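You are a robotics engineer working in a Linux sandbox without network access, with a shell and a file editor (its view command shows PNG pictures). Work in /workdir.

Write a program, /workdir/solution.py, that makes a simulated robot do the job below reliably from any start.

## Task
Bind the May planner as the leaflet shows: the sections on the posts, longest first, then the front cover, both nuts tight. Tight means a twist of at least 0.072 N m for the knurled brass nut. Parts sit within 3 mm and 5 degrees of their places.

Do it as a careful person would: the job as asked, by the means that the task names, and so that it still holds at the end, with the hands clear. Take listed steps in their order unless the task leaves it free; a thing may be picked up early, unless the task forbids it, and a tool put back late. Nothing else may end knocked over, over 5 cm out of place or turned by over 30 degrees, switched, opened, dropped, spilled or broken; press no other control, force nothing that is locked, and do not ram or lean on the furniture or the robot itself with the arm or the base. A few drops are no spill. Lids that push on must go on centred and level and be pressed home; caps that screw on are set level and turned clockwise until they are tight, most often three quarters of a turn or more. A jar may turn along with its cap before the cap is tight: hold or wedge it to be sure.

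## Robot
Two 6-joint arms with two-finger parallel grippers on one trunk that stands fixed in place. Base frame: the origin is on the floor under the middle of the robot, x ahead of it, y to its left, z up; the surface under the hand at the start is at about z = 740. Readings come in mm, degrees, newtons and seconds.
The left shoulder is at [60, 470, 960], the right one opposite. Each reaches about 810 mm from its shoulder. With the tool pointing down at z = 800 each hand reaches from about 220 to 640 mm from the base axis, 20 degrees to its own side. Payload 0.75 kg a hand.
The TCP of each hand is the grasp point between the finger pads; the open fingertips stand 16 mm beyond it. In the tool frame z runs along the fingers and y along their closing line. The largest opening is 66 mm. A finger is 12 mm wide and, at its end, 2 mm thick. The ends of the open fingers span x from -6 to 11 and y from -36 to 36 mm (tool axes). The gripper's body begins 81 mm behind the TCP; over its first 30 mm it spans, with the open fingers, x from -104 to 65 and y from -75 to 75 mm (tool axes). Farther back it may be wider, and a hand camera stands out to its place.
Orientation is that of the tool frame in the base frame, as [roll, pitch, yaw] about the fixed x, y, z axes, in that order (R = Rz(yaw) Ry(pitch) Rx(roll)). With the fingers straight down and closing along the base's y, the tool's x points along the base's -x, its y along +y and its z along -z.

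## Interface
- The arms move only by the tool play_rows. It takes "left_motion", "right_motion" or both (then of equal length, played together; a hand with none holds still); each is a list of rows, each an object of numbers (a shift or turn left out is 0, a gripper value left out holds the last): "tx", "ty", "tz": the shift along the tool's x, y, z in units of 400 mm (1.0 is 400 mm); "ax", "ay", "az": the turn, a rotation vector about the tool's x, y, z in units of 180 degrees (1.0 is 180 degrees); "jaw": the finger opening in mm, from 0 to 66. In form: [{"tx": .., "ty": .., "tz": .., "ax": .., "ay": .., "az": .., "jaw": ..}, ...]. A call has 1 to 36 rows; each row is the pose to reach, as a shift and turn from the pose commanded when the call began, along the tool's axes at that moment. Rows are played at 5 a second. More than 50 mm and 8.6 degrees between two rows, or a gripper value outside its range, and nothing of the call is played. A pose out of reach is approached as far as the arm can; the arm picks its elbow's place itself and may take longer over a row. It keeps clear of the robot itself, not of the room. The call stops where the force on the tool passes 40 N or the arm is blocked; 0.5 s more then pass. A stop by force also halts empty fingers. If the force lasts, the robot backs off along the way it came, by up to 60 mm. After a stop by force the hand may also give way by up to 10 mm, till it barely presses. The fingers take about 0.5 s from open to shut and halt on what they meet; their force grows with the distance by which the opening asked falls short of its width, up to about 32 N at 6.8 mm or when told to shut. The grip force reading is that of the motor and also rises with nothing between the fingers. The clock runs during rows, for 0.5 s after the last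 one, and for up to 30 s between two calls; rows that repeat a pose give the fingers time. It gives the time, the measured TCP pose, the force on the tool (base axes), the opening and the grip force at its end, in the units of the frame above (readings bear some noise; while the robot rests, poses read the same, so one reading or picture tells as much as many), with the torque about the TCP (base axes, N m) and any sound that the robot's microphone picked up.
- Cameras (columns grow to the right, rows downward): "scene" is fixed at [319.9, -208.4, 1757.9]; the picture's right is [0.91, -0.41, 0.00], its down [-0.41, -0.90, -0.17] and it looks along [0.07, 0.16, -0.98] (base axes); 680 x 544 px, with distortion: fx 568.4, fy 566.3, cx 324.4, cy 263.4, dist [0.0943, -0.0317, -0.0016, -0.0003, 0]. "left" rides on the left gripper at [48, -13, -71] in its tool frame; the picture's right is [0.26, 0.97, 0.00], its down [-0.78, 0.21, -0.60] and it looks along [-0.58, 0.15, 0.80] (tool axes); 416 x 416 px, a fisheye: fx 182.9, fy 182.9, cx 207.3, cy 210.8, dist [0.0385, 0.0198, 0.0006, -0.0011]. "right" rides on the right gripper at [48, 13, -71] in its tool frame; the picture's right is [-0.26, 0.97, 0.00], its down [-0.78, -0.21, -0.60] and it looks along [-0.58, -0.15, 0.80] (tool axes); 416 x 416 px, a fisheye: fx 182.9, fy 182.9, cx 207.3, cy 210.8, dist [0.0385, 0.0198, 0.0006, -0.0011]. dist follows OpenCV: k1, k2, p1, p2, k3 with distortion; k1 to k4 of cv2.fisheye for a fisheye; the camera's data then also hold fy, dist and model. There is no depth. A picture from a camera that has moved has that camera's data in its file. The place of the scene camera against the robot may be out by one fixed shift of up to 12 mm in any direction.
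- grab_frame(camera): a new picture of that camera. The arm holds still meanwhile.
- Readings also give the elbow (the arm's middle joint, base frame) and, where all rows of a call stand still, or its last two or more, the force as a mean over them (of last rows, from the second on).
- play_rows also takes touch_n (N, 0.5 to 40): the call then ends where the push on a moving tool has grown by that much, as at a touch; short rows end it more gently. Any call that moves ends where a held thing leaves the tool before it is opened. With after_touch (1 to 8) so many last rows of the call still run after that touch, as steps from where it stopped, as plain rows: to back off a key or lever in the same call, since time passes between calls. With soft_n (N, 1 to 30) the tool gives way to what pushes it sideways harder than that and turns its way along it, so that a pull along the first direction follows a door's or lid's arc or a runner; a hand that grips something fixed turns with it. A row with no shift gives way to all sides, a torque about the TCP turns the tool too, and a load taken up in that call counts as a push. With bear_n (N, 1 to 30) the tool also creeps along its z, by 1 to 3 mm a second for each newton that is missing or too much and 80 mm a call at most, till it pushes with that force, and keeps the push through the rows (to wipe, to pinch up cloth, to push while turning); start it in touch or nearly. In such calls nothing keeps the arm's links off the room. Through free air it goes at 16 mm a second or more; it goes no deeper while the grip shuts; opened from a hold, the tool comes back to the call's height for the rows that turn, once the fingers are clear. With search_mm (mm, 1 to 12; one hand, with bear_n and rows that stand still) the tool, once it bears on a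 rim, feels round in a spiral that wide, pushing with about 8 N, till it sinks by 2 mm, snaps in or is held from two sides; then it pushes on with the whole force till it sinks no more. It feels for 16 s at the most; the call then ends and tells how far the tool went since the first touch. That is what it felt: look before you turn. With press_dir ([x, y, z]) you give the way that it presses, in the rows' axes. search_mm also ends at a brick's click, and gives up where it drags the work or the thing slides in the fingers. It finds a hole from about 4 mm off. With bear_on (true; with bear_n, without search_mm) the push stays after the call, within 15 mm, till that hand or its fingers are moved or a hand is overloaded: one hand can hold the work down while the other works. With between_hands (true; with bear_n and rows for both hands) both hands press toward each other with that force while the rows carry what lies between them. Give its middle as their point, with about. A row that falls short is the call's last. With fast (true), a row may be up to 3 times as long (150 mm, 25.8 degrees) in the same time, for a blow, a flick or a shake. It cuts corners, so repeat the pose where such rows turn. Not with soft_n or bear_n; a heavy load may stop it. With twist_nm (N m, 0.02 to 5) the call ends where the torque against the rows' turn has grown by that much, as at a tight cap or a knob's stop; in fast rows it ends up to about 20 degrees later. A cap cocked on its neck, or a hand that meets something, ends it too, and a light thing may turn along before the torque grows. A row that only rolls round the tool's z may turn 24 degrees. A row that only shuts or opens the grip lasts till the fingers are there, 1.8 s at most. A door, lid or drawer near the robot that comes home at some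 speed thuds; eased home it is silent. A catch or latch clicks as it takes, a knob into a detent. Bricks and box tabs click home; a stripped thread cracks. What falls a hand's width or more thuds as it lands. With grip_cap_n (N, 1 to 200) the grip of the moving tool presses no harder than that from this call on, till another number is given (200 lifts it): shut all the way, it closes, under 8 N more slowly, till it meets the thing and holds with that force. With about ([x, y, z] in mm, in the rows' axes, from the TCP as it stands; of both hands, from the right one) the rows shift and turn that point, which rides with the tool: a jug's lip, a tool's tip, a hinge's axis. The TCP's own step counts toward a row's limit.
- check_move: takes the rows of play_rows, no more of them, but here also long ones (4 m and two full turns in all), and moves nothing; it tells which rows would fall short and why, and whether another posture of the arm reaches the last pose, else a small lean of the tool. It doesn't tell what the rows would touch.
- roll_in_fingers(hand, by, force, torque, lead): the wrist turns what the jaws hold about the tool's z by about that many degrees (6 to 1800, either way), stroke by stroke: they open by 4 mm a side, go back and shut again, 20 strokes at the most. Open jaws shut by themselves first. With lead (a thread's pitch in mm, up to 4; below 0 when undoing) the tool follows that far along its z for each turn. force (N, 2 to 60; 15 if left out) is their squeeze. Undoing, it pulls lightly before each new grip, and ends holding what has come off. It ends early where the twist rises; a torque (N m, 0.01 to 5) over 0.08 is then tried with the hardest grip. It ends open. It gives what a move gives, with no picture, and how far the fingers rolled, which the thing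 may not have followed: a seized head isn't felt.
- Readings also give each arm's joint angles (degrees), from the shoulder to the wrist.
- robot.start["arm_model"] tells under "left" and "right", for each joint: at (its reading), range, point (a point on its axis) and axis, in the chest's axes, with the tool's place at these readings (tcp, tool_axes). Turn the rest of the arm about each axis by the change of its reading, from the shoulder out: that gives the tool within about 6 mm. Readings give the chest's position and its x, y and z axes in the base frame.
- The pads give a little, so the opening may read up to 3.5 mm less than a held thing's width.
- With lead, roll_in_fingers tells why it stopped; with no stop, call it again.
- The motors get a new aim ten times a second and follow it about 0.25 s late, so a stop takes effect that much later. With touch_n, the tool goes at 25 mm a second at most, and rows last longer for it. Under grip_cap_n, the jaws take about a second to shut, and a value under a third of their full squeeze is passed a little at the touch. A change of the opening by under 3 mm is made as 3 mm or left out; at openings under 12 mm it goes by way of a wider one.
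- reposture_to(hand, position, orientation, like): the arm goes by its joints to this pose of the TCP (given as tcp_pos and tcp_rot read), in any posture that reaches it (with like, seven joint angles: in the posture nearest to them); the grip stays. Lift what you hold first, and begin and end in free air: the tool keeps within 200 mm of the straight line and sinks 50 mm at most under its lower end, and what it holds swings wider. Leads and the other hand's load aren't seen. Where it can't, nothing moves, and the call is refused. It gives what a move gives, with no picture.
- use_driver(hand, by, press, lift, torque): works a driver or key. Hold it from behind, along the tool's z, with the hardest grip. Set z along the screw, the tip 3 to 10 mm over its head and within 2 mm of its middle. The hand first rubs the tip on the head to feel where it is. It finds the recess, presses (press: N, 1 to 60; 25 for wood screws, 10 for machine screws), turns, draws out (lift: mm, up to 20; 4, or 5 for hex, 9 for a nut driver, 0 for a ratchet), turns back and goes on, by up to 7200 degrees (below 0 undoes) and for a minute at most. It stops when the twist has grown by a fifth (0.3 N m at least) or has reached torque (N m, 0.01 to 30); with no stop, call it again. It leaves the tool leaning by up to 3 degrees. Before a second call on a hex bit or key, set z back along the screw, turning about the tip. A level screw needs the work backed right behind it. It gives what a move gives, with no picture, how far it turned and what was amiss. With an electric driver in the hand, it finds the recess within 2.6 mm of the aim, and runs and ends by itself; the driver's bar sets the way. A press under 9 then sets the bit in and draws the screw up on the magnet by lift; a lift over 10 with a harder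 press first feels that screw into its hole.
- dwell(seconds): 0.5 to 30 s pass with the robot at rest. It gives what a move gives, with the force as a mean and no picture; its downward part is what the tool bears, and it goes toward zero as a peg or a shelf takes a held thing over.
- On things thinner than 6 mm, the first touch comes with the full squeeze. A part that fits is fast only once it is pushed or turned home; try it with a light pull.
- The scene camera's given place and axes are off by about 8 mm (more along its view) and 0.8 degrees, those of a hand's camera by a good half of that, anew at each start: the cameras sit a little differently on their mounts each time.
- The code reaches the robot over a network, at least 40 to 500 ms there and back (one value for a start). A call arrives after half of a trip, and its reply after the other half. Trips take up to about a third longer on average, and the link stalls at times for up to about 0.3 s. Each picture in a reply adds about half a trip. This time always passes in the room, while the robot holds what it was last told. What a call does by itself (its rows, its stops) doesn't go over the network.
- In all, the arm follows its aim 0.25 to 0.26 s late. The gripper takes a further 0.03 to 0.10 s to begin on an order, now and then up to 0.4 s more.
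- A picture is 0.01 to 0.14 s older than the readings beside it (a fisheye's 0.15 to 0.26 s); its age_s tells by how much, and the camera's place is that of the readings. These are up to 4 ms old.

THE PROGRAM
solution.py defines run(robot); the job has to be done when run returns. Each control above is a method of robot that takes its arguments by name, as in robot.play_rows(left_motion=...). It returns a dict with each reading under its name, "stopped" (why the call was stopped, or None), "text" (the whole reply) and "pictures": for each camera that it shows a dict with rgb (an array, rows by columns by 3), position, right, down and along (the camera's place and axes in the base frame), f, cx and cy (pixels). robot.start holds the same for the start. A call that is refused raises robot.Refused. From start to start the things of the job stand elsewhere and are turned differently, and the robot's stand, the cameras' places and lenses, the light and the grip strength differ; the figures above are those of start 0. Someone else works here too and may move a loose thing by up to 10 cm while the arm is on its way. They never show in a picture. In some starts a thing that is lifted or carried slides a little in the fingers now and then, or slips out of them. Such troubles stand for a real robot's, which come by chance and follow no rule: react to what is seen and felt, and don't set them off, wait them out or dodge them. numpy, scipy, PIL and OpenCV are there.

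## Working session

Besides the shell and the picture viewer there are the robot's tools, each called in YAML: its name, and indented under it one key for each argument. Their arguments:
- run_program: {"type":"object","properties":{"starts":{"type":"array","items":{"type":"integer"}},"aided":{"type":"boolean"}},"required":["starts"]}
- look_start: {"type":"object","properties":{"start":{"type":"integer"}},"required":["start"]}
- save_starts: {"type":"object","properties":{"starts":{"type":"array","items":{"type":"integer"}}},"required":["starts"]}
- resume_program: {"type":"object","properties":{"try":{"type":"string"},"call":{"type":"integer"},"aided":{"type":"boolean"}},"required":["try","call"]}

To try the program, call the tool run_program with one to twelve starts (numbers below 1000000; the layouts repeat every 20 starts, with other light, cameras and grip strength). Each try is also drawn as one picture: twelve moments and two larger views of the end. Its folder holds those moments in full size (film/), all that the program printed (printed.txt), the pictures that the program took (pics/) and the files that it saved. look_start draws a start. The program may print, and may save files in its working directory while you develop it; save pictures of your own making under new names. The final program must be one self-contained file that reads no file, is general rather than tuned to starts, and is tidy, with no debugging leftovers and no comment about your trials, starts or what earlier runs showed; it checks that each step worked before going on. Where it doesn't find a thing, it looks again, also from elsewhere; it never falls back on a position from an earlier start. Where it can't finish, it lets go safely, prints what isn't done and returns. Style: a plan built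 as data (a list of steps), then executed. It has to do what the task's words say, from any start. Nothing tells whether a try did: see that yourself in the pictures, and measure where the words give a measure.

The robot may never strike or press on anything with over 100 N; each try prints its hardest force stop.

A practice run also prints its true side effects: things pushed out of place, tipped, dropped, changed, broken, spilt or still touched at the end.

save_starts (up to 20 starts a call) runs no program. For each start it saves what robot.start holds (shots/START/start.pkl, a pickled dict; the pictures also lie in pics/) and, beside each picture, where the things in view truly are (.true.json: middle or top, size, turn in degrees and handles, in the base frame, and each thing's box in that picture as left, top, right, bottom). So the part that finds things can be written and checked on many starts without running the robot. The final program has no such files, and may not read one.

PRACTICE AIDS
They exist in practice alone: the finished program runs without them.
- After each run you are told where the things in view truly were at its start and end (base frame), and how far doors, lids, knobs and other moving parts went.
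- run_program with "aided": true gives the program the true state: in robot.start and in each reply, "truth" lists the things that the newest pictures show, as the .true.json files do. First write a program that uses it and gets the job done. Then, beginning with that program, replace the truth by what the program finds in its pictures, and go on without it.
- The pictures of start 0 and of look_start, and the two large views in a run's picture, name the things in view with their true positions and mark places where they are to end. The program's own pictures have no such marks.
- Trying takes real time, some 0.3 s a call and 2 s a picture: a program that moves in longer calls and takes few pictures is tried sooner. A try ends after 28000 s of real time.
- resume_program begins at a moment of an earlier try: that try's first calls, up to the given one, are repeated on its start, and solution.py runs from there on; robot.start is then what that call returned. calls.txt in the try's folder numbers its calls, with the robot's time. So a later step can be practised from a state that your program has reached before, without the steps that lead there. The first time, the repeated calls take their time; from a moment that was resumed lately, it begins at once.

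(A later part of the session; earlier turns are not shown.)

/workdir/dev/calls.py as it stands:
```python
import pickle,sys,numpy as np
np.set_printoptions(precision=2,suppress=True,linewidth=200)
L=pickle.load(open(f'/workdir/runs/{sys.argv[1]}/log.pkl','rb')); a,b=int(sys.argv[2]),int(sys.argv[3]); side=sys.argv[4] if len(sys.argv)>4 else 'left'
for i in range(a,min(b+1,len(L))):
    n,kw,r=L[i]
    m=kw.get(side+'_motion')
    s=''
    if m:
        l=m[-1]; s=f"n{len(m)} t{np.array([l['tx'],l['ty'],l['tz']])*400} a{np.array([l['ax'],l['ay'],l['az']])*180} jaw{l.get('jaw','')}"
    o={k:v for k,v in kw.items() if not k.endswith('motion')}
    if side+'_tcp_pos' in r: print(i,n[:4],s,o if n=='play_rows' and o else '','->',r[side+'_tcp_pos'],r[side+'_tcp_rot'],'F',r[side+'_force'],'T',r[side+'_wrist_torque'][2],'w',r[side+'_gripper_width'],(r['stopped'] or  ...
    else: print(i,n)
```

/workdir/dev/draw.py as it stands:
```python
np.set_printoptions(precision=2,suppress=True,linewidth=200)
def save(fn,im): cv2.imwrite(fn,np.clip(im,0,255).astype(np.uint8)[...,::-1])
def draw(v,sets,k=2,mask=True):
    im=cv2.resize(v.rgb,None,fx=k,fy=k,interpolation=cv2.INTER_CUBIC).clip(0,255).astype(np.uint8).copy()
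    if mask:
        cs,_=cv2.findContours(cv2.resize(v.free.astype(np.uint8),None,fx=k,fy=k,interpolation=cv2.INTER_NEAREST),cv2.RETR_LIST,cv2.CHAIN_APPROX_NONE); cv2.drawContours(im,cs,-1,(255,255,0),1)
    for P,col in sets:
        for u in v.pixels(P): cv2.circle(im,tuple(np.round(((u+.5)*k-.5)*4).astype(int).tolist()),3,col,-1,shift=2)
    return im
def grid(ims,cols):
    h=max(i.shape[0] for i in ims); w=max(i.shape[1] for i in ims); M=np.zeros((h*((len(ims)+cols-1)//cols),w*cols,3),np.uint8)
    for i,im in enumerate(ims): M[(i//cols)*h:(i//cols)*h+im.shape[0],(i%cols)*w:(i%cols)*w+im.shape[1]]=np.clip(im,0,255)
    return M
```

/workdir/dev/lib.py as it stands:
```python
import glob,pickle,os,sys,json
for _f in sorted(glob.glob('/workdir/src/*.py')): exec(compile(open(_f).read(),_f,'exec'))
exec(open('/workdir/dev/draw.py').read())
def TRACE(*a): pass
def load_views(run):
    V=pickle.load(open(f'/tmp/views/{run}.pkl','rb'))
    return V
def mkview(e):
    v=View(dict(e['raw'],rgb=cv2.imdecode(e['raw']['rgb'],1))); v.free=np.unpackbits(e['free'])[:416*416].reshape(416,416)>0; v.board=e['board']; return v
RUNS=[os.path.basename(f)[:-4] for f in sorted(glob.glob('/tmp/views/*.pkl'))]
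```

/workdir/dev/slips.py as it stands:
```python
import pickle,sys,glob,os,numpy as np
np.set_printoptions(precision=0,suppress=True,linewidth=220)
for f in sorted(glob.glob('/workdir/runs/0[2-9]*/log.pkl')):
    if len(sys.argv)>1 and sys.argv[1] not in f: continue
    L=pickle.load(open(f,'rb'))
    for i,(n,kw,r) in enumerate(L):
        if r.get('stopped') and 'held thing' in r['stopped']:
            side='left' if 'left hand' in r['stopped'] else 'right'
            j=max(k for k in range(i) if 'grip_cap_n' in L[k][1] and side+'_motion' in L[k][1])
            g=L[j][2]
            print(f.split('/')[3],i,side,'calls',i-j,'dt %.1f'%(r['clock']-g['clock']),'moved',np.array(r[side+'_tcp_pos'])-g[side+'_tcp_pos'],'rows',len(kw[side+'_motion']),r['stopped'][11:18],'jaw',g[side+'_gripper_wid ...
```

View /tmp/m.png

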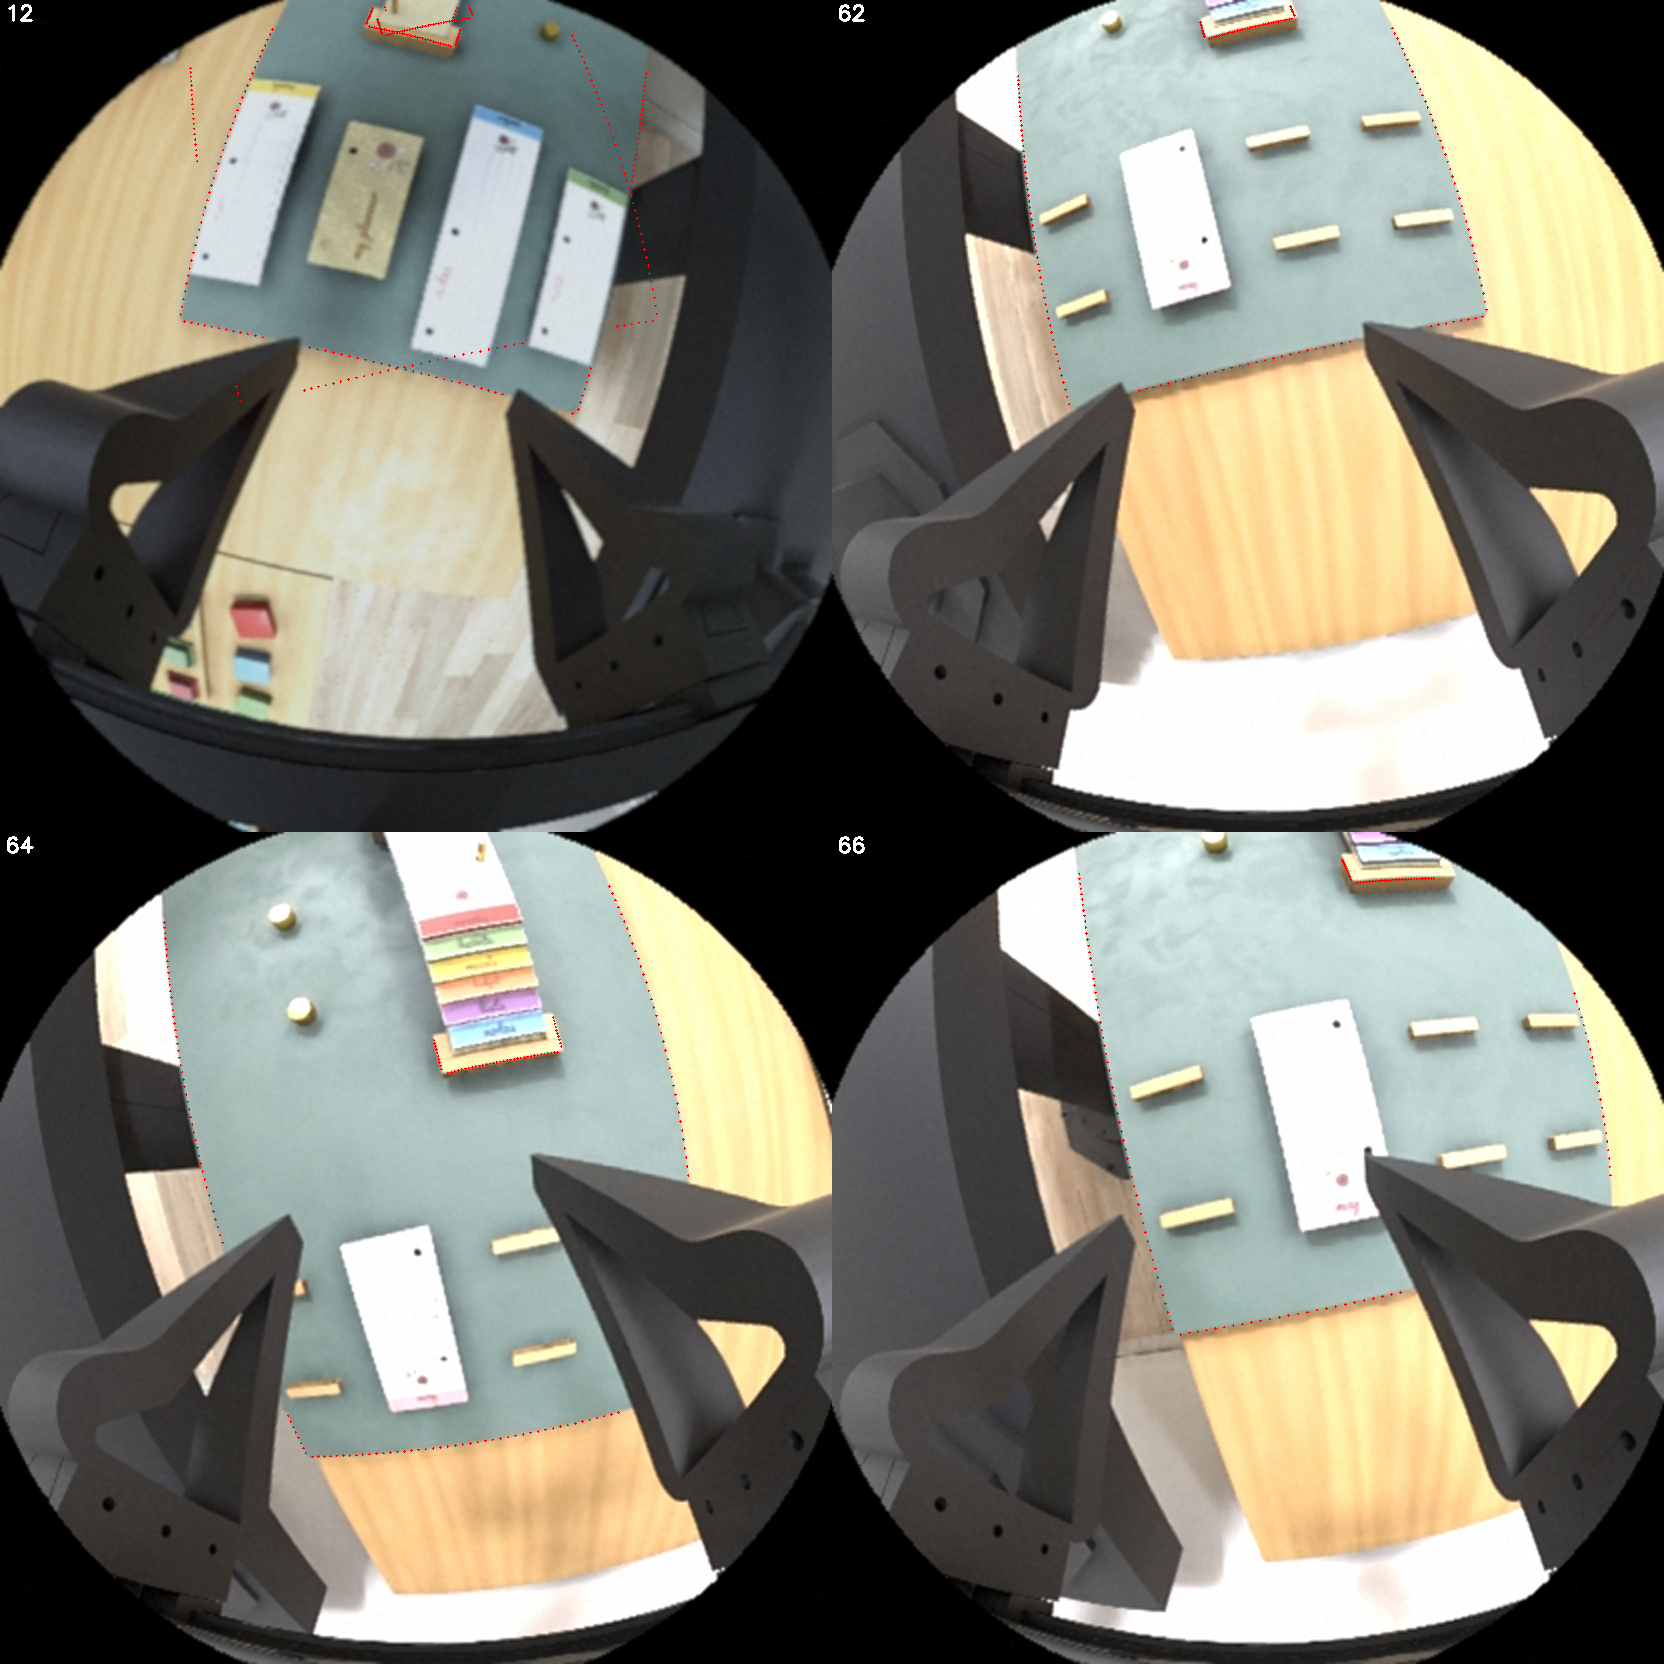

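```bash
cd /workdir; grep -n -B12 -A22 "375/76\] SETBACK" runs/023_start36/dbg.txt | cut -c1-170; python dev/calls.py 023_start36 368 380 left;  python dev/replay.py 023_start36 "[81,82,83,85]" 2 2
```

```text
359-[356/73]   low [-0.6  0.3  1.1] yaw 0.18 push 4.3 lag 2.7
360-[359/74] track right 190/212 0.12 at [52. 34. 76.] inn [-0.2  0.2  0.3 -0.1 -0.   0. ] sig [0.1 0.2 0.1]
361-[359/74] seated right 155/156 0.25 inn [0.5 0.7 0.8 0.  0.4 0.2] sig [0.  0.1 0.1 0.1 0.3 0. ]
362-[362/74] step put the front cover on the posts
363-[364/75] leaf left 141/149 0.22 inn [ 0.2 -0.9  0.8 -0.3  1.2 -0.2] sig [0.1 0.1 0.1 0.3 0.6 0.1]
364-[366/76] leaf left 138/146 0.17 inn [-0.2 -0.3 -0.1  0.2 -0.2 -0.1] sig [0.  0.1 0.1 0.2 0.3 0.1]
365-[367/76]   low [ 1.  -0.7  9. ] yaw 0.02 push 0.0 lag 0.0
366-[368/76]   low [-0.9  1.   4.2] yaw 0.04 push -0.4 lag 0.0
367-[369/76]   low [ 0.6 -0.8  3.5] yaw 0.34 push -0.8 lag 0.7
368-[370/76]   low [-0.1 -0.7  2. ] yaw 0.25 push -0.3 lag 0.6
369-[371/76]   low [-0.4 -0.2 -0.2] yaw 0.24 push -0.5 lag 0.0
370-[372/76] grip 54.0 [  -0.7  -51.8   10.2  117.3 -117.7   18.9]
371:[375/76] SETBACK stopped in row 23 (left hand): the held thing left the tool; the commanded pose is now the measured one
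372-[382/78] track left 137/153 0.11 at [ -1. 379. 171.] inn [-5.2 -0.7  1.9  0.   0.1  0. ] sig [0.6 0.3 0.2]
373-[382/78] track right 151/170 0.14 at [   4. -371.  178.] inn [-5.5 -0.8  2.3 -0.   0.   0. ] sig [0.5 0.2 0.2]
374-[382/78] board [395.7 -39.3 746.8   0.    0.   -0. ]
375-[384/79] track left 146/163 0.12 at [ -0. 375. 177.] inn [-0.2  0.1 -0.1 -0.   0.  -0. ] sig [0.3 0.2 0.2]
376-[387/80] track right 151/168 0.13 at [   2. -374.  176.] inn [-0.1 -0.   0.   0.   0.   0. ] sig [0.3 0.2 0.2]
377-[390/81] track left 157/173 0.14 at [ -1. 175. 151.] inn [-0.2  0.1  0.1 -0.1  0.   0. ] sig [0.2 0.3 0.1]
378-[390/81] tab 137 -4.137203011781167
379-[393/82] track right 153/177 0.11 at [  -2. -181.  151.] inn [-2.1 -2.6 -0.8  0.7  0.1  0. ] sig [0.3 0.4 0.1]
380-[396/83] track left 92/111 0.13 at [-89. 298. 134.] inn [ 1.3 -2.7  1.9 -0.2  0.3  0.4] sig [1.1 0.5 0.8]
381-[399/84] track right 97/115 0.12 at [ -86. -297.  133.] inn [-1.8 -0.6  0.8  0.4 -0.2 -0. ] sig [1.1 0.4 0.7]
382-[402/85] track left 115/139 0.14 at [ 89. 303. 128.] inn [-0.7  0.6 -0.4 -0.2 -0.1  0. ] sig [0.3 0.3 0.3]
383-[405/86] track right 123/144 0.13 at [  91. -294.  132.] inn [-1.3  0.1 -0.3  0.1 -0.1 -0.1] sig [0.3 0.4 0.3]
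384-[408/87] track left 94/114 0.09 at [ -1. 458. 147.] inn [-0.8 -0.4 -0.6  0.5 -0.1  0. ] sig [1.4 0.3 0.4]
385-[411/88] track right 95/114 0.13 at [   0. -456.  147.] inn [ 0.2  2.4  0.4 -0.3 -0.1 -0.1] sig [1.5 0.4 0.4]
386-[412/88] SETBACK the front cover isn't to be seen
387-[419/90] track left 146/163 0.12 at [ -1. 377. 175.] inn [-5.7 -0.5  2.1  0.   0.   0. ] sig [0.6 0.2 0.2]
388-[419/90] track right 154/170 0.14 at [  -1. -377.  174.] inn [-6.1 -0.6  2.1 -0.  -0.1 -0. ] sig [0.5 0.2 0.2]
389-[419/90] board [395.7 -39.3 746.8   0.    0.   -0. ]
390-[421/91] track left 144/162 0.13 at [  1. 376. 177.] inn [-0.   0.   0.1 -0.   0.   0. ] sig [0.3 0.2 0.2]
391-[424/92] track right 153/170 0.15 at [   3. -374.  177.] inn [ 0.1 -0.1  0.1  0.1 -0.   0. ] sig [0.3 0.2 0.2]
392-[427/93] track left 152/170 0.14 at [  0. 178. 152.] inn [-0.1 -0.   0.   0.   0.  -0. ] sig [0.2 0.3 0.1]
393-[427/93] tab 137 -4.568405770483648
368 play n4 t[-1.59  1.03  3.15] a[-0.28 -0.17 -0.07] jaw  -> [438.1, 221.1, 774.1] [-179.9, -16.7, -95.7] F [-0.4, -0.3, 1.1] T -0.01 w 66.0 
369 play n3 t[ 0.36 -0.87  1.69] a[0.26 0.25 0.12] jaw  -> [439.4, 219.4, 773.3] [-179.6, -17.0, -95.5] F [0.5, 0.2, 0.7] T -0.01 w 66.0 
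370 play n3 t[-0.76  0.31  1.32] a[-0.08 -0.1   0.16] jaw  -> [438.8, 219.5, 771.8] [-179.6, -17.0, -95.6] F [0.7, -0.1, 1.2] T 0.0 w 66.0 
371 play n3 t[-0.74  0.02  1.33] a[-0.   -0.09  0.13] jaw  -> [438.5, 219.9, 769.6] [-179.6, -16.9, -95.6] F [-0.4, 0.0, 1.0] T 0.0 w 66.0 
372 play n6 t[0. 0. 0.] a[0. 0. 0.] jaw45.0 {'grip_cap_n': 18} -> [438.2, 220.0, 769.1] [-179.6, -16.9, -96.0] F [-0.2, 1.5, 4.0] T 0.04 w 54.0 
373 play n3 t[  8.27  -3.97 -21.7 ] a[1.38 0.16 0.09] jaw  -> [438.4, 221.3, 782.3] [-179.5, -16.4, -95.9] F [2.1, -0.3, -0.9] T -0.03 w 54.0 
374 play n6 t[ 15.28  -1.67 -49.86] a[0.23 0.02 0.02] jaw  -> [436.5, 222.0, 832.1] [-179.7, -16.4, -95.9] F [0.2, 0.6, -1.6] T -0.07 w 54.0 
375 play n25 t[194.67 -27.3   63.72] a[ 0.39  0.36 -0.36] jaw  -> [444.6, 13.9, 834.8] [-178.6, -16.6, -95.8] F [-0.3, 0.5, -0.2] T 0.04 w 44.8 stopped in row 23 (left hand): the held thing left the tool; the commanded pose is now the
376 play n6 t[0. 0. 0.] a[0. 0. 0.] jaw66.0  -> [444.6, 14.0, 834.7] [-178.6, -16.5, -95.8] F [-0.6, 1.0, -0.1] T -0.01 w 66.0 
377 play n23 t[-278.13   79.1  -177.84] a[-0.05  6.74 -0.26] jaw66.0  -> [392.4, 335.1, 922.6] [-178.8, -24.2, -95.7] F [2.5, 0.2, -0.4] T 0.04 w 66.0 
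378 play   -> [392.2, 335.3, 922.6] [-178.8, -24.2, -95.7] F [2.6, -0.7, -0.3] T 0.04 w 66.0 
379 play   -> [392.0, 335.4, 922.5] [-178.9, -24.2, -95.7] F [2.0, -0.2, 0.1] T 0.02 w 66.0 
380 play n4 t[-5.89 -5.55  6.93] a[-1.13 -1.45 -0.38] jaw66.0  -> [395.5, 339.5, 915.6] [-179.6, -22.7, -95.6] F [-1.6, -0.3, 0.9] T 0.01 w 66.0 
Trying to put the pink section on the posts: stopped in row 17 (right hand): the held thing left the tool; the commanded pose is now the measured one
Trying to put the front cover on the posts: stopped in row 23 (left hand): the held thing left the tool; the commanded pose is now the measured one
Trying to put the front cover on the posts: the front cover isn't to be seen
Trying to put the front cover on the posts: the front cover isn't to be seen
Trying to put the front cover on the posts: the front cover isn't to be seen
Trying to put the front cover on the posts: the front cover isn't to be seen
Trying to put the front cover on the posts: the front cover isn't to be seen
Not done: put the front cover on the posts; bring the posts within upright reach; screw the first nut tight; screw the second nut tight; slide the board back to its place
```

View /tmp/m.png

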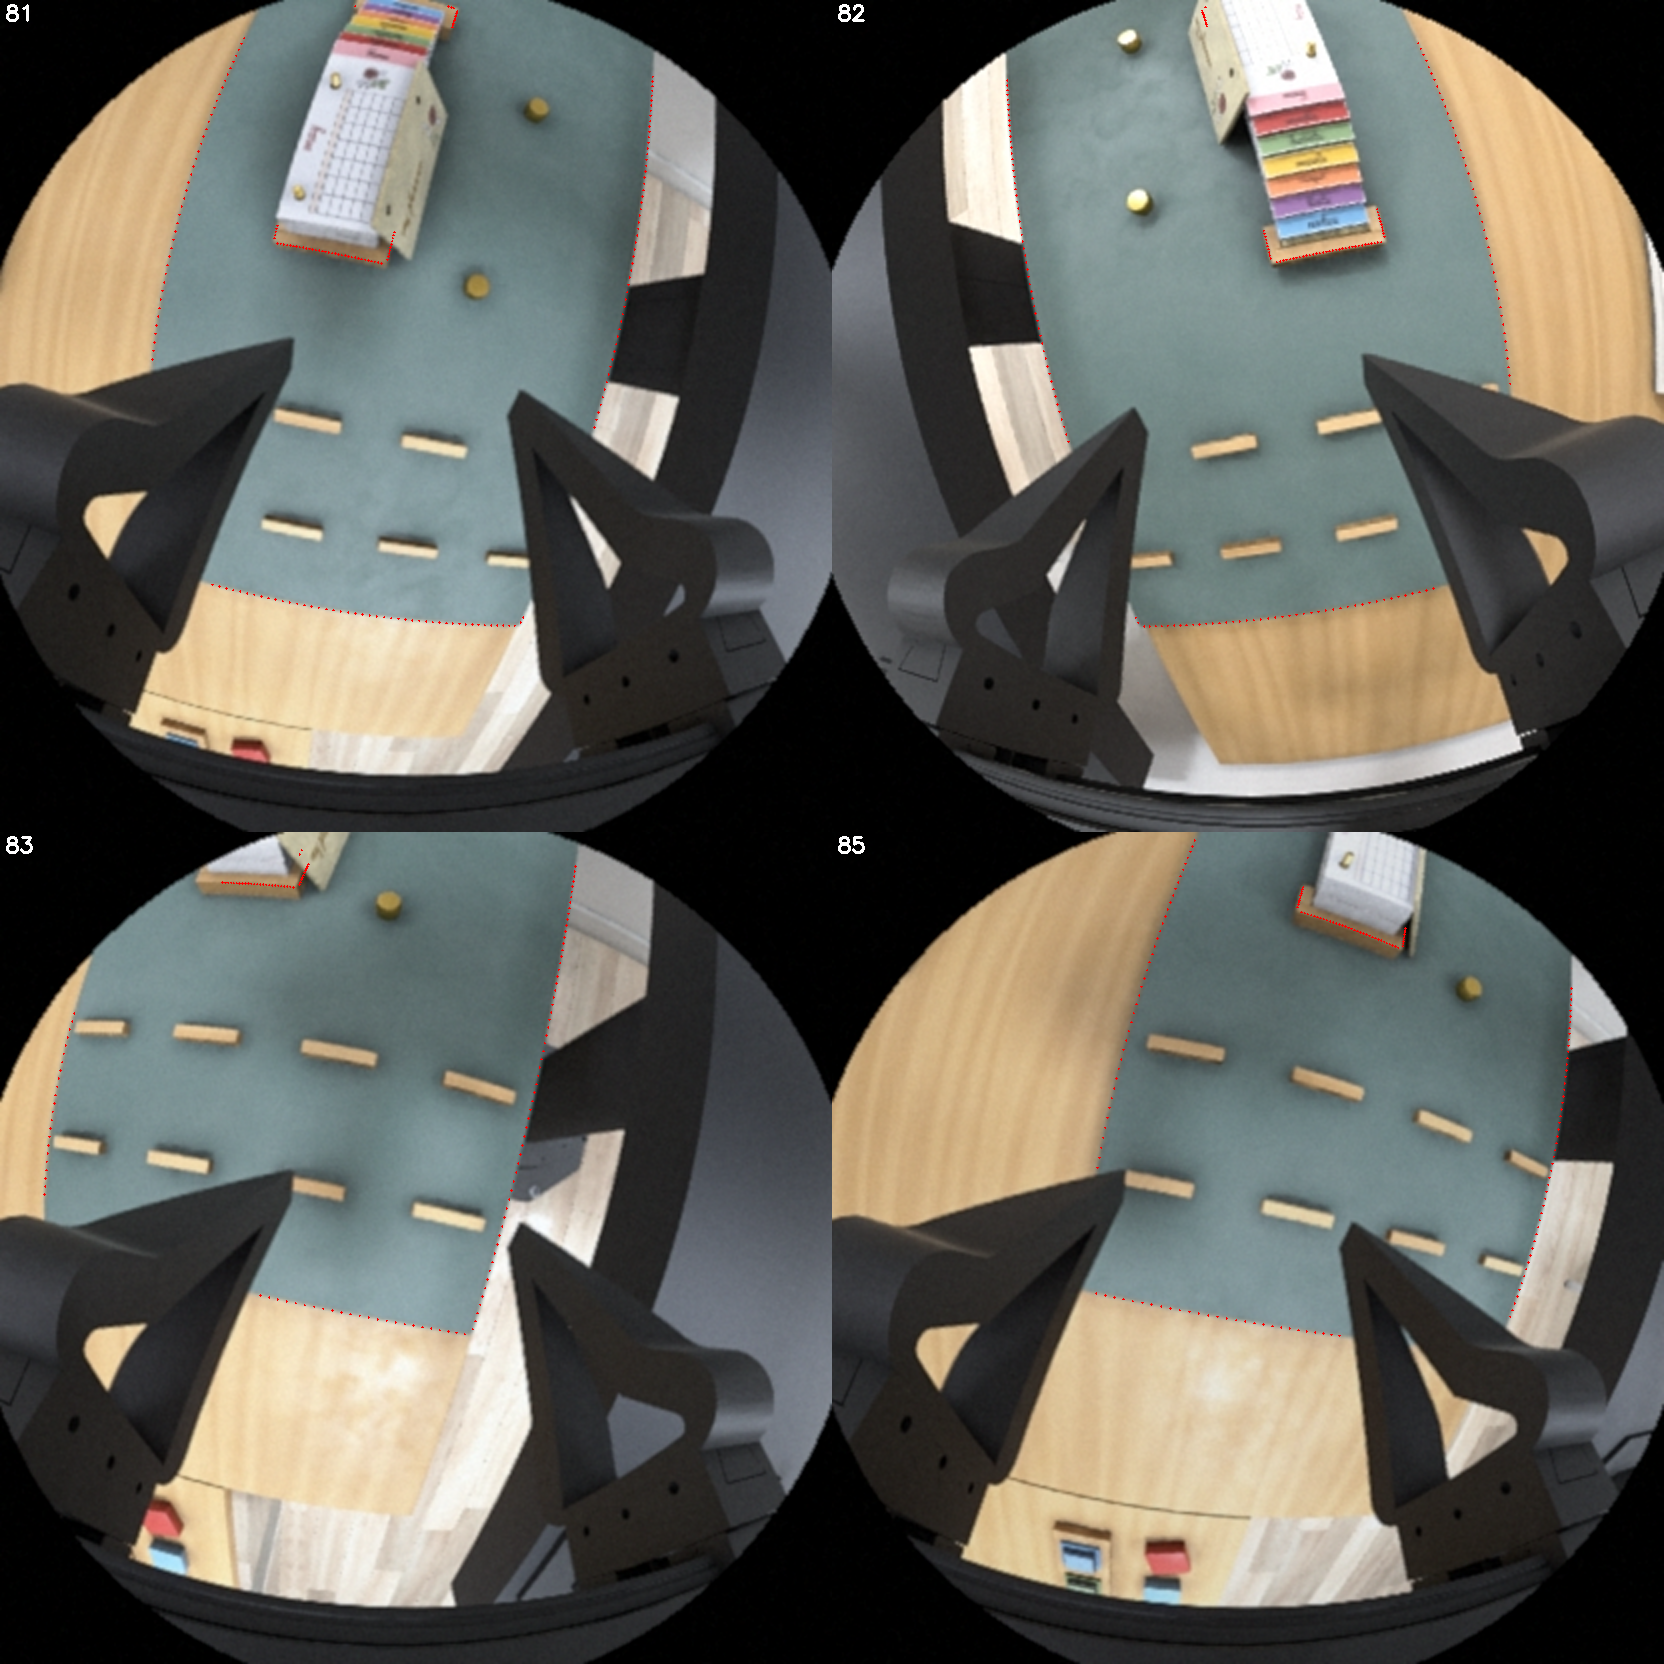

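```bash
cd /workdir; python dev/slips.py 023; grep -n -B12 -A40 "607/96\] SETBACK" runs/023_start35/dbg.txt | cut -c1-170; python dev/replay.py 023_start35 "[96,99,100,101]" 2 2
```

```text
023_start26 574 left calls 60 dt 70.7 moved [ 6. 11. -1.] rows 3 row 3 ( jaw 15.0 0.0 []
023_start33 281 right calls 3 dt 10.0 moved [-127.  285.   74.] rows 34 row 29  jaw 54.2 44.5 []
023_start33 692 left calls 53 dt 63.2 moved [ 2. 10. -3.] rows 3 row 3 ( jaw 14.8 0.0 []
023_start35 159 right calls 2 dt 2.1 moved [-0. -1. 19.] rows 6 row 1 ( jaw 54.2 45.5 []
023_start35 607 left calls 3 dt 3.1 moved [-2.  1. 72.] rows 7 row 7 ( jaw 14.3 7.3 []
023_start36 306 right calls 3 dt 7.2 moved [  2. 259.  64.] rows 26 row 17  jaw 54.0 44.8 []
023_start36 375 left calls 3 dt 8.9 moved [   6. -206.   66.] rows 25 row 23  jaw 54.0 44.8 []
534-[595/95]   low [-1.6  1.  18.2] yaw 0.15 push 1.0 lag 0.0
535-[596/95]   low [ 1.5 -1.5 16. ] yaw -0.14 push 0.9 lag 1.3
536-[597/95]   low [-1.4  1.5 12.1] yaw -0.14 push -0.2 lag 0.1
537-[598/95]   low [-0.3  0.4 11.6] yaw -0.14 push 0.3 lag 0.0
538-[599/95]   low [-0.5 -0.4 10.9] yaw 0.16 push 0.0 lag 0.8
539-[600/95]   low [ 0.9 -0.4 10.4] yaw 0.37 push -0.1 lag 1.6
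540-[601/95]   low [ 0.9 -0.6  9.3] yaw 0.27 push -0.3 lag 1.7
541-[602/95]   low [-0.8 -0.1  7.8] yaw 0.06 push 1.8 lag 1.4
542-[603/95]   low [-0.7 -0.2  7.7] yaw -0.04 push 4.5 lag 2.5
543-[603/95] short 7.684150147074181
544-[605/96] nutfit left 35/36 0.29 inn [ 0.2  0.   0.1  0.   0.  -0. ] sig [0.1 0.1 0.2 0.1 0.1 0.1]
545-[605/96] in hand [1.75 0.05 4.22]
546:[607/96] SETBACK stopped in row 7 (left hand): the held thing left the tool; the commanded pose is now the measured one
547-[614/98] track left 130/149 0.08 at [  3. 371. 177.] inn [-5.1  2.5  3.3 -0.   0.   0.4] sig [0.5 0.3 0.2]
548-[614/98] track right 107/146 0.16 at [   0. -376.  172.] inn [-1.4  3.7  3.4 -0.2 -0.1  0.2] sig [0.7 0.5 0.3]
549-[614/98] board [393.2  77.6 745.8   0.    0.   -0.3]
550-[616/99] track left 102/119 0.14 at [-52.  41. 124.] inn [-0.2  0.5 -0.6 -0.  -0.  -0. ] sig [0.4 0.5 0.3]
551-[616/99] nut? [ 117. -293.    6.] [ 114.86 -298.61   13.36] 18 36 0.24865479407904317 0.21679996
552-[616/99] nut? [ -30. -213.    6.] [ -28.58 -210.76   10.96] 16 36 0.30812524003861047 0.2081218
553-[616/99] nut? [  37. -214.    6.] [  30.91 -218.07   12.77] 11 36 0.39617570925116435 0.20209315
554-[616/99] nut? [ 18. -96.   6.] [ 20.67 -92.76  12.14] 17 23 0.42490748591975075 0.1991499
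555-[616/99] nut? [-32. 294.   6.] [-27.48 299.53  13.14] 8 36 0.14881255391193438 0.17596962
556-[616/99] nut? [-50. 293.   6.] [-55.22 291.6   10.76] 12 36 0.4091930321391594 0.17327064
557-[616/99] nut? [-43.  86.   6.] [-42.88  87.3   11.51] 35 36 0.32846613119331414 0.15540406
558-[618/100] nutfit left 30/36 0.63 inn [-0.1 -1.2 -0.3  0.  -0.   0. ] sig [0.3 0.2 0.9 0.1 0.1 0.1]
559-[620/101] nutfit left 34/36 0.65 inn [ 0.   0.2 -0.6  0.  -0.   0. ] sig [0.3 0.2 0.7 0.1 0.1 0.1]
560-[621/101]   low [-1.1 -0.5 23.9] yaw 0.05 push 0.0 lag 0.0
561-[622/101]   low [ 0.1 -0.3 20. ] yaw -0.04 push 0.3 lag 0.0
562-[623/101]   low [-0.8  0.7 16.1] yaw 0.05 push 0.0 lag 0.0
563-[624/101]   low [-1.5  1.5 11.8] yaw 0.05 push 0.2 lag 0.0
564-[625/101]   low [-0.4 -0.2 11.6] yaw -0.04 push 0.1 lag 0.0
565-[626/101]   low [-0.1 -0.5 11.2] yaw -0.04 push -0.5 lag 1.2
566-[627/101]   low [ 0.4 -0.9  9.3] yaw -0.04 push 0.6 lag 0.6
567-[628/101]   low [ 0.7 -1.3  8.9] yaw -0.04 push 4.1 lag 1.5
568-[629/101]   low [ 0.7 -1.2  8.9] yaw -0.04 push 3.5 lag 2.7
569-[630/101]   low [ 0.7 -1.3  8.9] yaw -0.04 push 5.8 lag 3.7
570-[630/101] short 8.942148789169487
571-[631/101] SETBACK the fingers missed the nut
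572-[640/103] track left 129/148 0.08 at [  4. 372. 175.] inn [-5.5  2.6  3.1  0.   0.   0.3] sig [0.5 0.3 0.2]
573-[640/103] track right 134/151 0.17 at [   1. -377.  174.] inn [-1.4  3.1  3.2 -0.1 -0.1  0.3] sig [0.5 0.3 0.3]
574-[640/103] board [393.2  77.6 745.8   0.    0.   -0.3]
575-[642/104] track left 104/122 0.13 at [-53.  44. 128.] inn [-0.3  0.3  0.1  0.   0.   0. ] sig [0.3 0.4 0.2]
576-[642/104] nut? [ -31. -214.    6.] [ -28.71 -210.91   10.92] 16 36 0.33146806711473303 0.21879636
577-[642/104] nut? [  35. -214.    6.] [  28.86 -218.07   12.73] 19 36 0.20533807678853366 0.20303293
578-[642/104] nut? [ 18. -97.   6.] [  20.83 -103.41   12.55] 15 23 0.26976537427251135 0.18807776
579-[642/104] nut? [-31. 294.   6.] [-28.62 292.22  10.48] 17 36 0.35135987385125567 0.17376813
580-[642/104] nut? [-54. 293.   6.] [-56.53 298.66  12.94] 13 36 0.3406140347741228 0.1730393
581-[642/104] nut? [-42.  84.   6.] [-42.14  84.23  11.64] 26 36 0.3911578784479235 0.16805914
582-[644/105] track left 105/124 0.09 at [-46. -58. 124.] inn [-0.4  0.2 -0.  -0.  -0.1 -0. ] sig [0.4 0.9 0.3]
583-[644/105] nut? [ -45. -294.    6.] [ -42.82 -296.79   12.8 ] 13 31 0.5232358255371246 0.24131577
584-[644/105] nut? [  35. -294.    6.] [  30.71 -297.02   12.84] 19 36 0.2979205642963647 0.20989397
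585-[644/105] nut? [-53. 293.   6.] [-54.98 294.67  10.35] 15 36 0.43549449566060755 0.20398314
586-[644/105] nut? [-35. 293.   6.] [-29.52 294.51  10.34] 16 36 0.25665604425394445 0.19805346
Trying to put the orange section on the posts: stopped in row 1 (right hand): the held thing left the tool; the commanded pose is now the measured one
Trying to screw the second nut tight: stopped in row 7 (left hand): the held thing left the tool; the commanded pose is now the measured one
Trying to screw the second nut tight: the fingers missed the nut
Trying to screw the second nut tight: the fingers missed the nut
Trying to screw the second nut tight: the fingers missed the nut
Trying to screw the second nut tight: the fingers missed the nut
Trying to screw the second nut tight: the fingers missed the nut
Not done: screw the second nut tight; slide the board back to its place
```

View /tmp/m.png

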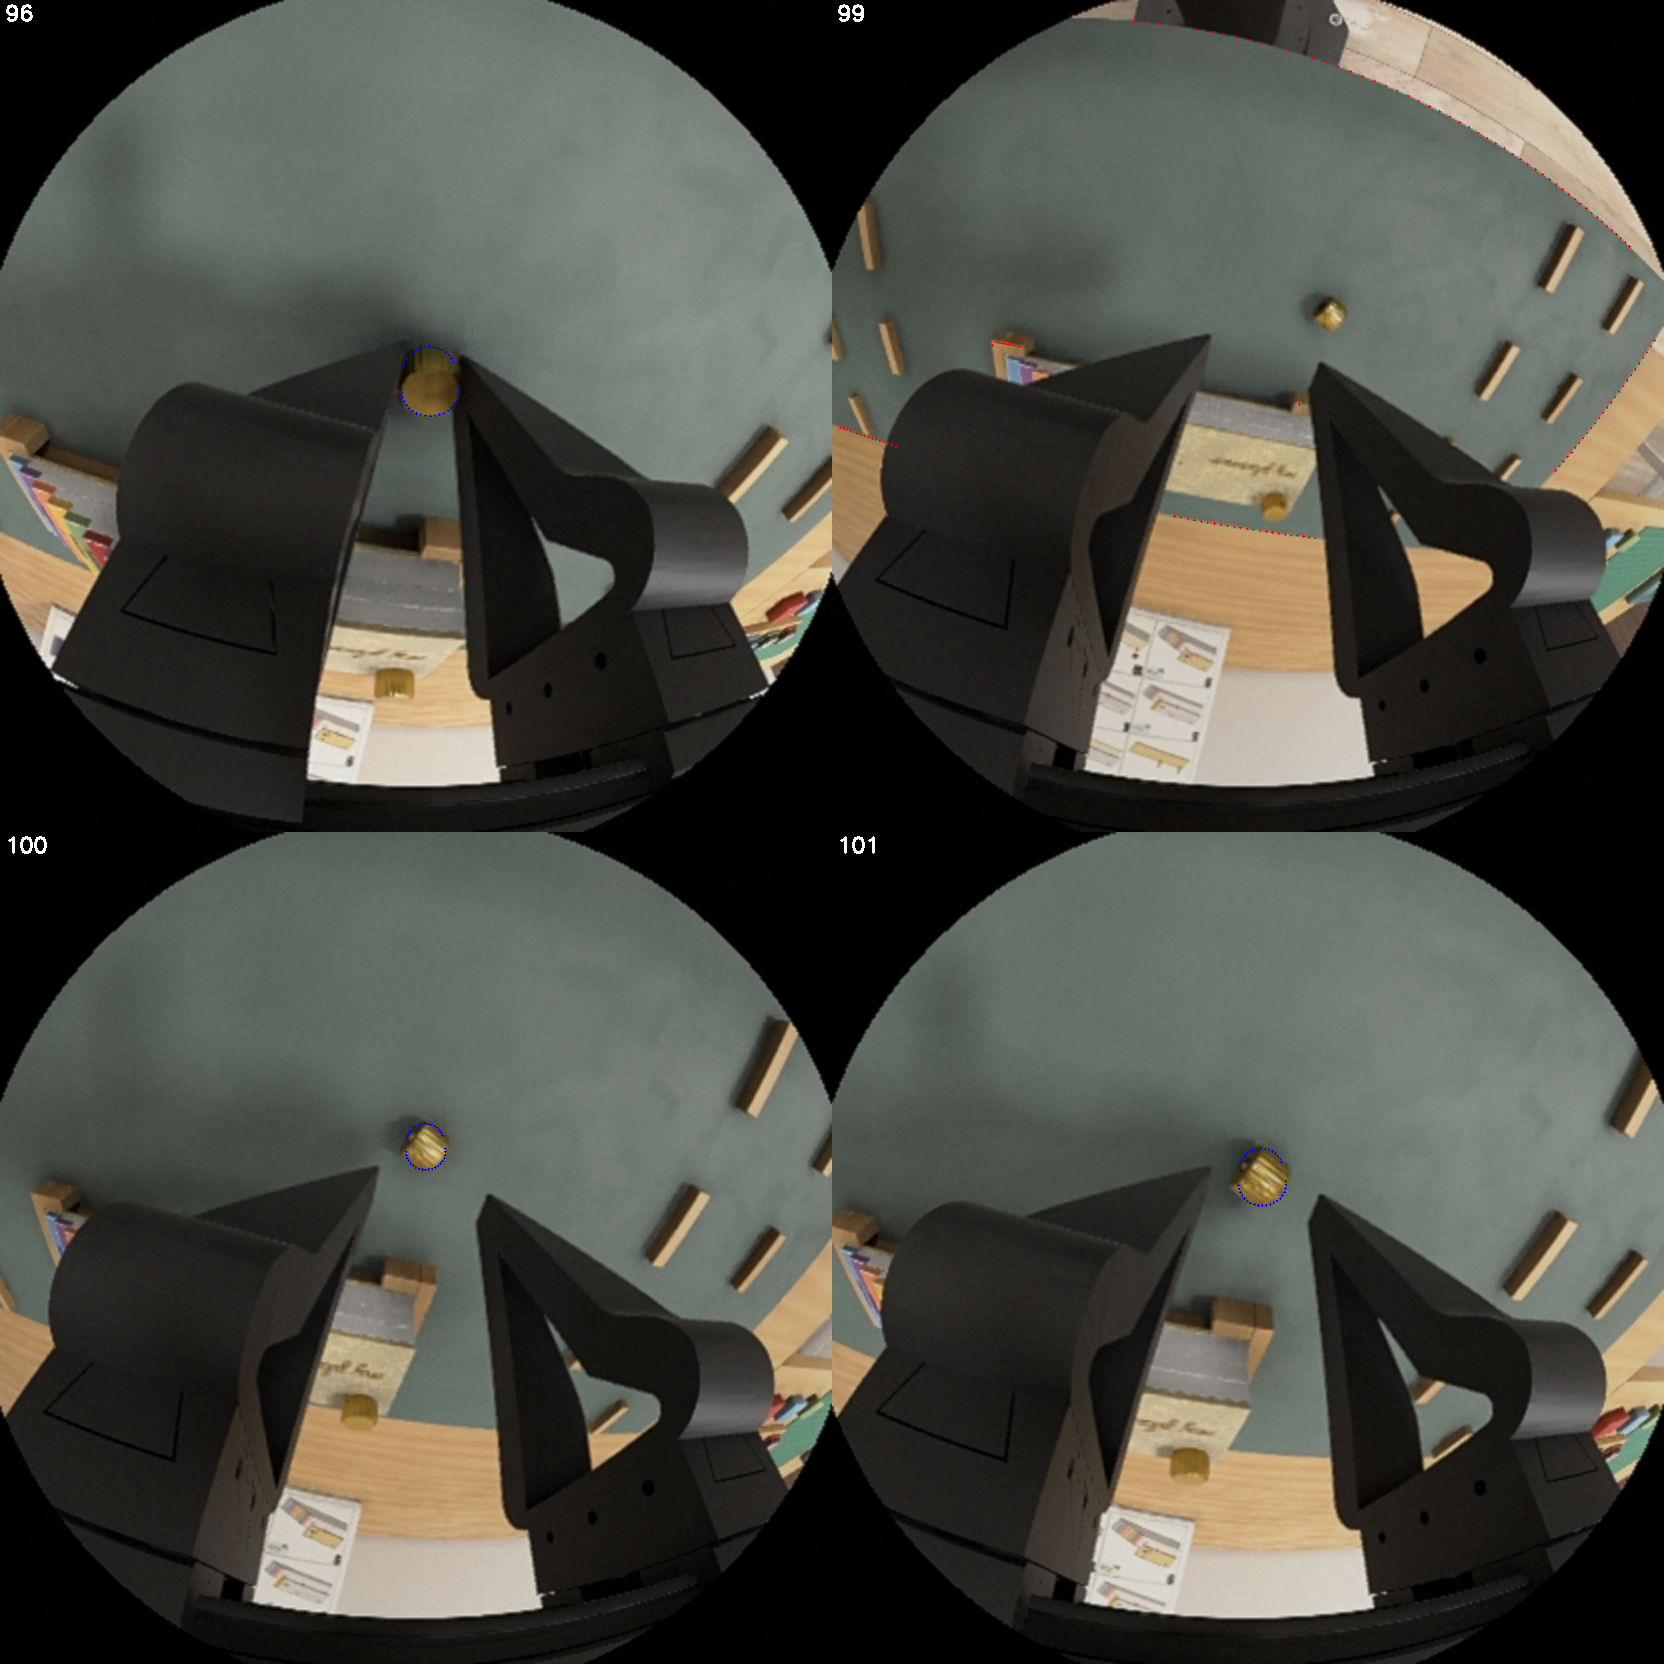

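```bash
cd /workdir; grep -B22 -A24 "574/85\] SETBACK" runs/023_start26/dbg.txt | cut -c1-190; python dev/calls.py 023_start26 560 577 left | cut -c1-210
```

```text
[459/85] stroke 443.1985639619045 15.0 0.011937498984509824 [-1.8  0.3  0.8] [71.76 86.14 53.99] [ 0.54 -0.5 ]
[462/85]   centre [ 2.4 -0.5  0.9] [ 0.9 -0.3 -1. ]
[463/85]   centre [ 1.5 -0.1  1.4] [ 1.4  0.2 -1.1]
[464/85]   centre [0.9 0.3 1.6] [-0.4  0.4 -0.7]
[467/85] stroke 713.1985639619045 14.2 0.015235973204096639 [-0.5 -0.2  1.6] [69.41 85.97 55.99] [ 0.01 -0.34]
[470/85]   centre [ 1.8 -0.5  3.5] [-0.4 -0.4  0.1]
[471/85]   centre [ 1.9 -0.6  3.6] [-1.1  0.7 -0.4]
[472/85]   centre [ 3.2 -1.1  3.5] [ 1.1 -1.   0.3]
[473/85]   centre [ 2.2 -0.6  3.4] [-2.   1.2  0. ]
[474/85]   centre [ 2.3 -0.5  1.4] [-2.1  0.8 -0.5]
[475/85]   centre [0.8 0.6 0.4] [-1.5  1.2  0.5]
[478/85] stroke 983.1985639619045 14.2 0.046579145734165904 [-1.6  1.  10.7] [68.46 86.05 53.99] [-0.51 -0.07]
[481/85]   centre [ 1.3  0.2 -0.2] [-1.2  1.1  0.8]
[484/85] stroke 1253.1985639619045 14.2 0.011463085520864657 [-1.1  0.9 10.2] [69.36 86.4  52.59] [-0.49 -0.24]
[487/85]   centre [-0.4  0.9 -1. ] [-1.   0.5  0.3]
[490/85] stroke 1523.1985639619045 14.2 0.041837147023663 [-2.1  1.   6.7] [67.63 85.97 51.39] [-0.62  0.03]
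[493/85]   centre [ 1.8  1.2 -1. ] [-1.1  0.8 -0.3]
[494/85]   centre [ 0.9 -0.7 -0.8] [0.1 0.1 0. ]
[497/85] stroke 1793.1985639619045 14.2 0.03819667865566836 [ 0.5 -1.1  4.6] [68.95 86.26 50.79] [-0.88 -0.39]
[500/85]   centre [-0.9  0.7 -1.1] [-0.7  0.3 -0.7]
[503/85] stroke 2063.1985639619043 14.2 0.03935142026399511 [-0.8 -0.1  6.9] [67.52 85.83 49.69] [-1.   -0.13]
[506/85]   centre [-0.2  0.8 -1.2] [0.8 0.  0.1]
[574/85] SETBACK stopped in row 3 (left hand): the held thing left the tool; the commanded pose is now the measured one
[584/87] track left 109/128 0.11 at [ -5. 384. 169.] inn [-6.4 -6.9 -3.4 -0.1  0.1  0.1] sig [0.9 0.3 0.3]
[584/87] track right 120/136 0.12 at [   1. -375.  174.] inn [-2.3 -6.7 -3.3 -0.   0.1  0.3] sig [0.6 0.3 0.2]
[584/87] board [394.6  77.3 752.3   0.    0.   -0.3]
[586/88] track left 92/92 0.09 at [ 74.  78. 123.] inn [ 0.3  0.   0.2  0.  -0.   0.3] sig [0.2 0.3 0.1]
[588/89] track left 63/63 0.09 at [68. 86. 92.] inn [-0.1  0.2  0.  -0.   0.  -0.1] sig [0.2 0.2 0.1]
[588/89] bears 0.32241964
[589/89]   low [-0.7  0.6 22.4] yaw 0.00 push 0.1 lag 0.0
[590/89]   low [ 1.4 -0.7 22.4] yaw 0.06 push -0.4 lag 3.5
[591/89]   low [ 1.9 -0.8 20.9] yaw 0.15 push 0.4 lag 4.8
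[592/89]   low [ 0.1  0.3 19.7] yaw 0.17 push 1.1 lag 6.1
[593/89]   low [ 1.3 -0.4 19. ] yaw 0.25 push 0.1 lag 7.7
[594/89]   low [-0.6 -0.8 15.1] yaw 0.25 push 1.2 lag 5.8
[595/89]   low [-0.9 -0.3 10.3] yaw -0.24 push -0.6 lag 3.3
[596/89]   low [0.6 0.6 9.5] yaw -0.33 push 1.1 lag 3.4
[597/89]   low [-0.1  0.9  8.1] yaw -0.32 push 0.3 lag 2.8
[598/89]   low [0.6 0.5 5.9] yaw 0.17 push 1.3 lag 1.5
[599/89]   low [0.8 0.5 5.7] yaw 0.26 push 0.5 lag 2.5
[600/89]   low [-1.1 -0.3  2.6] yaw 0.36 push 1.1 lag 0.4
[601/89]   low [-1.4  0.1  0.7] yaw 0.27 push 0.1 lag 0.0
[602/89]   low [ 0.7 -0.2  0. ] yaw 0.06 push 0.3 lag 0.0
[602/89]   centre [ 0.7 -0.2  2. ] [-0.5  0.8  0.2]
[618/89] tight [0.06 0.06 0.04 0.03 0.02 0.04 0.03] [0.14 0.12 0.12 0.13 0.11 0.14 0.1 ] [14.5, 14.5, 14.5, 14.8, 15.0, 15.0, 15.2] [68.64 87.42 50.63] [ 1.3 -0.8  7.8]
[623/89] step screw the second nut tight
[625/90] track left 92/105 0.14 at [-49.  41. 126.] inn [-0.9 -0.8  0.2  0.2 -0.2 -0.2] sig [0.4 0.5 0.3]
560 play n3 t[0. 0. 0.] a[-0.  -0.   3.5] jaw  -> [458.3, 171.6, 816.3] [-174.2, 0.2, 114.9] F [0.0, 0.4, 5.1] T 0.03 w 15.0 
561 play n3 t[0. 0. 0.] a[-0.  -0.   3.5] jaw  -> [458.7, 171.9, 816.1] [-174.3, 0.5, 111.4] F [0.0, -0.2, 4.7] T -0.03 w 15.0 
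562 play n3 t[0. 0. 0.] a[ 0.  -0.   3.5] jaw  -> [459.1, 172.3, 816.0] [-174.3, 0.9, 107.9] F [-0.5, 1.0, 5.9] T 0.0 w 14.5 
563 play n3 t[0. 0. 0.] a[-0.  -0.   3.5] jaw  -> [459.2, 172.7, 816.0] [-174.5, 1.1, 104.7] F [0.2, 1.2, 7.8] T 0.06 w 14.2 
564 play n3 t[0. 0. 0.] a[-0.  -0.   3.5] jaw  -> [459.3, 172.8, 816.0] [-174.4, 1.6, 101.2] F [-1.1, 1.6, 7.1] T -0.01 w 14.2 
565 play n3 t[0. 0. 0.] a[-0.  -0.   3.5] jaw  -> [459.3, 172.8, 815.8] [-174.6, 1.9, 97.7] F [0.0, 0.0, 7.3] T 0.11 w 14.2 
566 play n3 t[0. 0. 0.] a[-0.  -0.   3.5] jaw  -> [459.2, 172.7, 815.8] [-174.7, 2.2, 94.3] F [-1.1, 0.0, 5.6] T 0.05 w 14.2 
567 play n3 t[0. 0. 0.] a[-0.  -0.   3.5] jaw  -> [459.3, 172.6, 815.7] [-174.9, 2.6, 90.8] F [-2.3, 1.4, 6.1] T 0.13 w 14.2 
568 play n3 t[0. 0. 0.] a[-0.  -0.   3.5] jaw  -> [459.5, 173.0, 815.6] [-175.1, 2.8, 87.2] F [0.4, 0.4, 7.0] T 0.14 w 14.2 
569 play n3 t[0. 0. 0.] a[-0.  -0.   3.5] jaw  -> [459.4, 173.4, 815.4] [-175.3, 3.0, 83.9] F [-0.7, 0.7, 5.7] T 0.11 w 14.2 
570 play n3 t[0. 0. 0.] a[-0.  -0.   3.5] jaw  -> [460.5, 175.4, 814.8] [-175.5, 3.1, 80.1] F [1.2, 2.3, 5.3] T -0.01 w 12.5 
571 play n3 t[0. 0. 0.] a[-0.  -0.   3.5] jaw  -> [461.1, 176.2, 814.9] [-175.7, 3.4, 76.7] F [0.8, 2.1, 4.2] T -0.04 w 11.5 
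572 play n3 t[0. 0. 0.] a[-0.  -0.   3.5] jaw  -> [461.6, 176.6, 814.9] [-175.9, 3.7, 73.4] F [0.9, 1.7, 5.2] T 0.0 w 11.0 
573 play n3 t[0. 0. 0.] a[-0.  -0.   3.5] jaw  -> [462.3, 177.3, 814.8] [-176.2, 4.0, 69.9] F [1.7, 1.7, 7.2] T 0.03 w 10.0 
574 play n3 t[0. 0. 0.] a[-0.  -0.   3.5] jaw  -> [464.8, 180.4, 815.7] [-176.6, 4.2, 66.6] F [0.2, -0.6, 1.5] T -0.01 w 0.0 stopped in row 3 (left hand): the held thing left the tool; the commanded pose is now
575 play n6 t[0. 0. 0.] a[0. 0. 0.] jaw25.0  -> [464.9, 180.4, 815.8] [-176.6, 4.2, 66.6] F [-0.5, -0.5, 0.8] T 0.02 w 25.0 
576 play n3 t[ -1.97   3.78 -27.53] a[-1.61 -0.01  0.26] jaw  -> [465.5, 180.8, 832.0] [-176.8, 4.0, 66.4] F [0.1, 0.0, -1.0] T -0.01 w 25.0 
577 play n4 t[ -0.71  -0.61 -10.5 ] a[-0.    0.   -0.01] jaw  -> [465.8, 180.4, 842.5] [-176.8, 4.0, 66.3] F [0.6, 0.4, -1.8] T 0.0 w 25.0 
```

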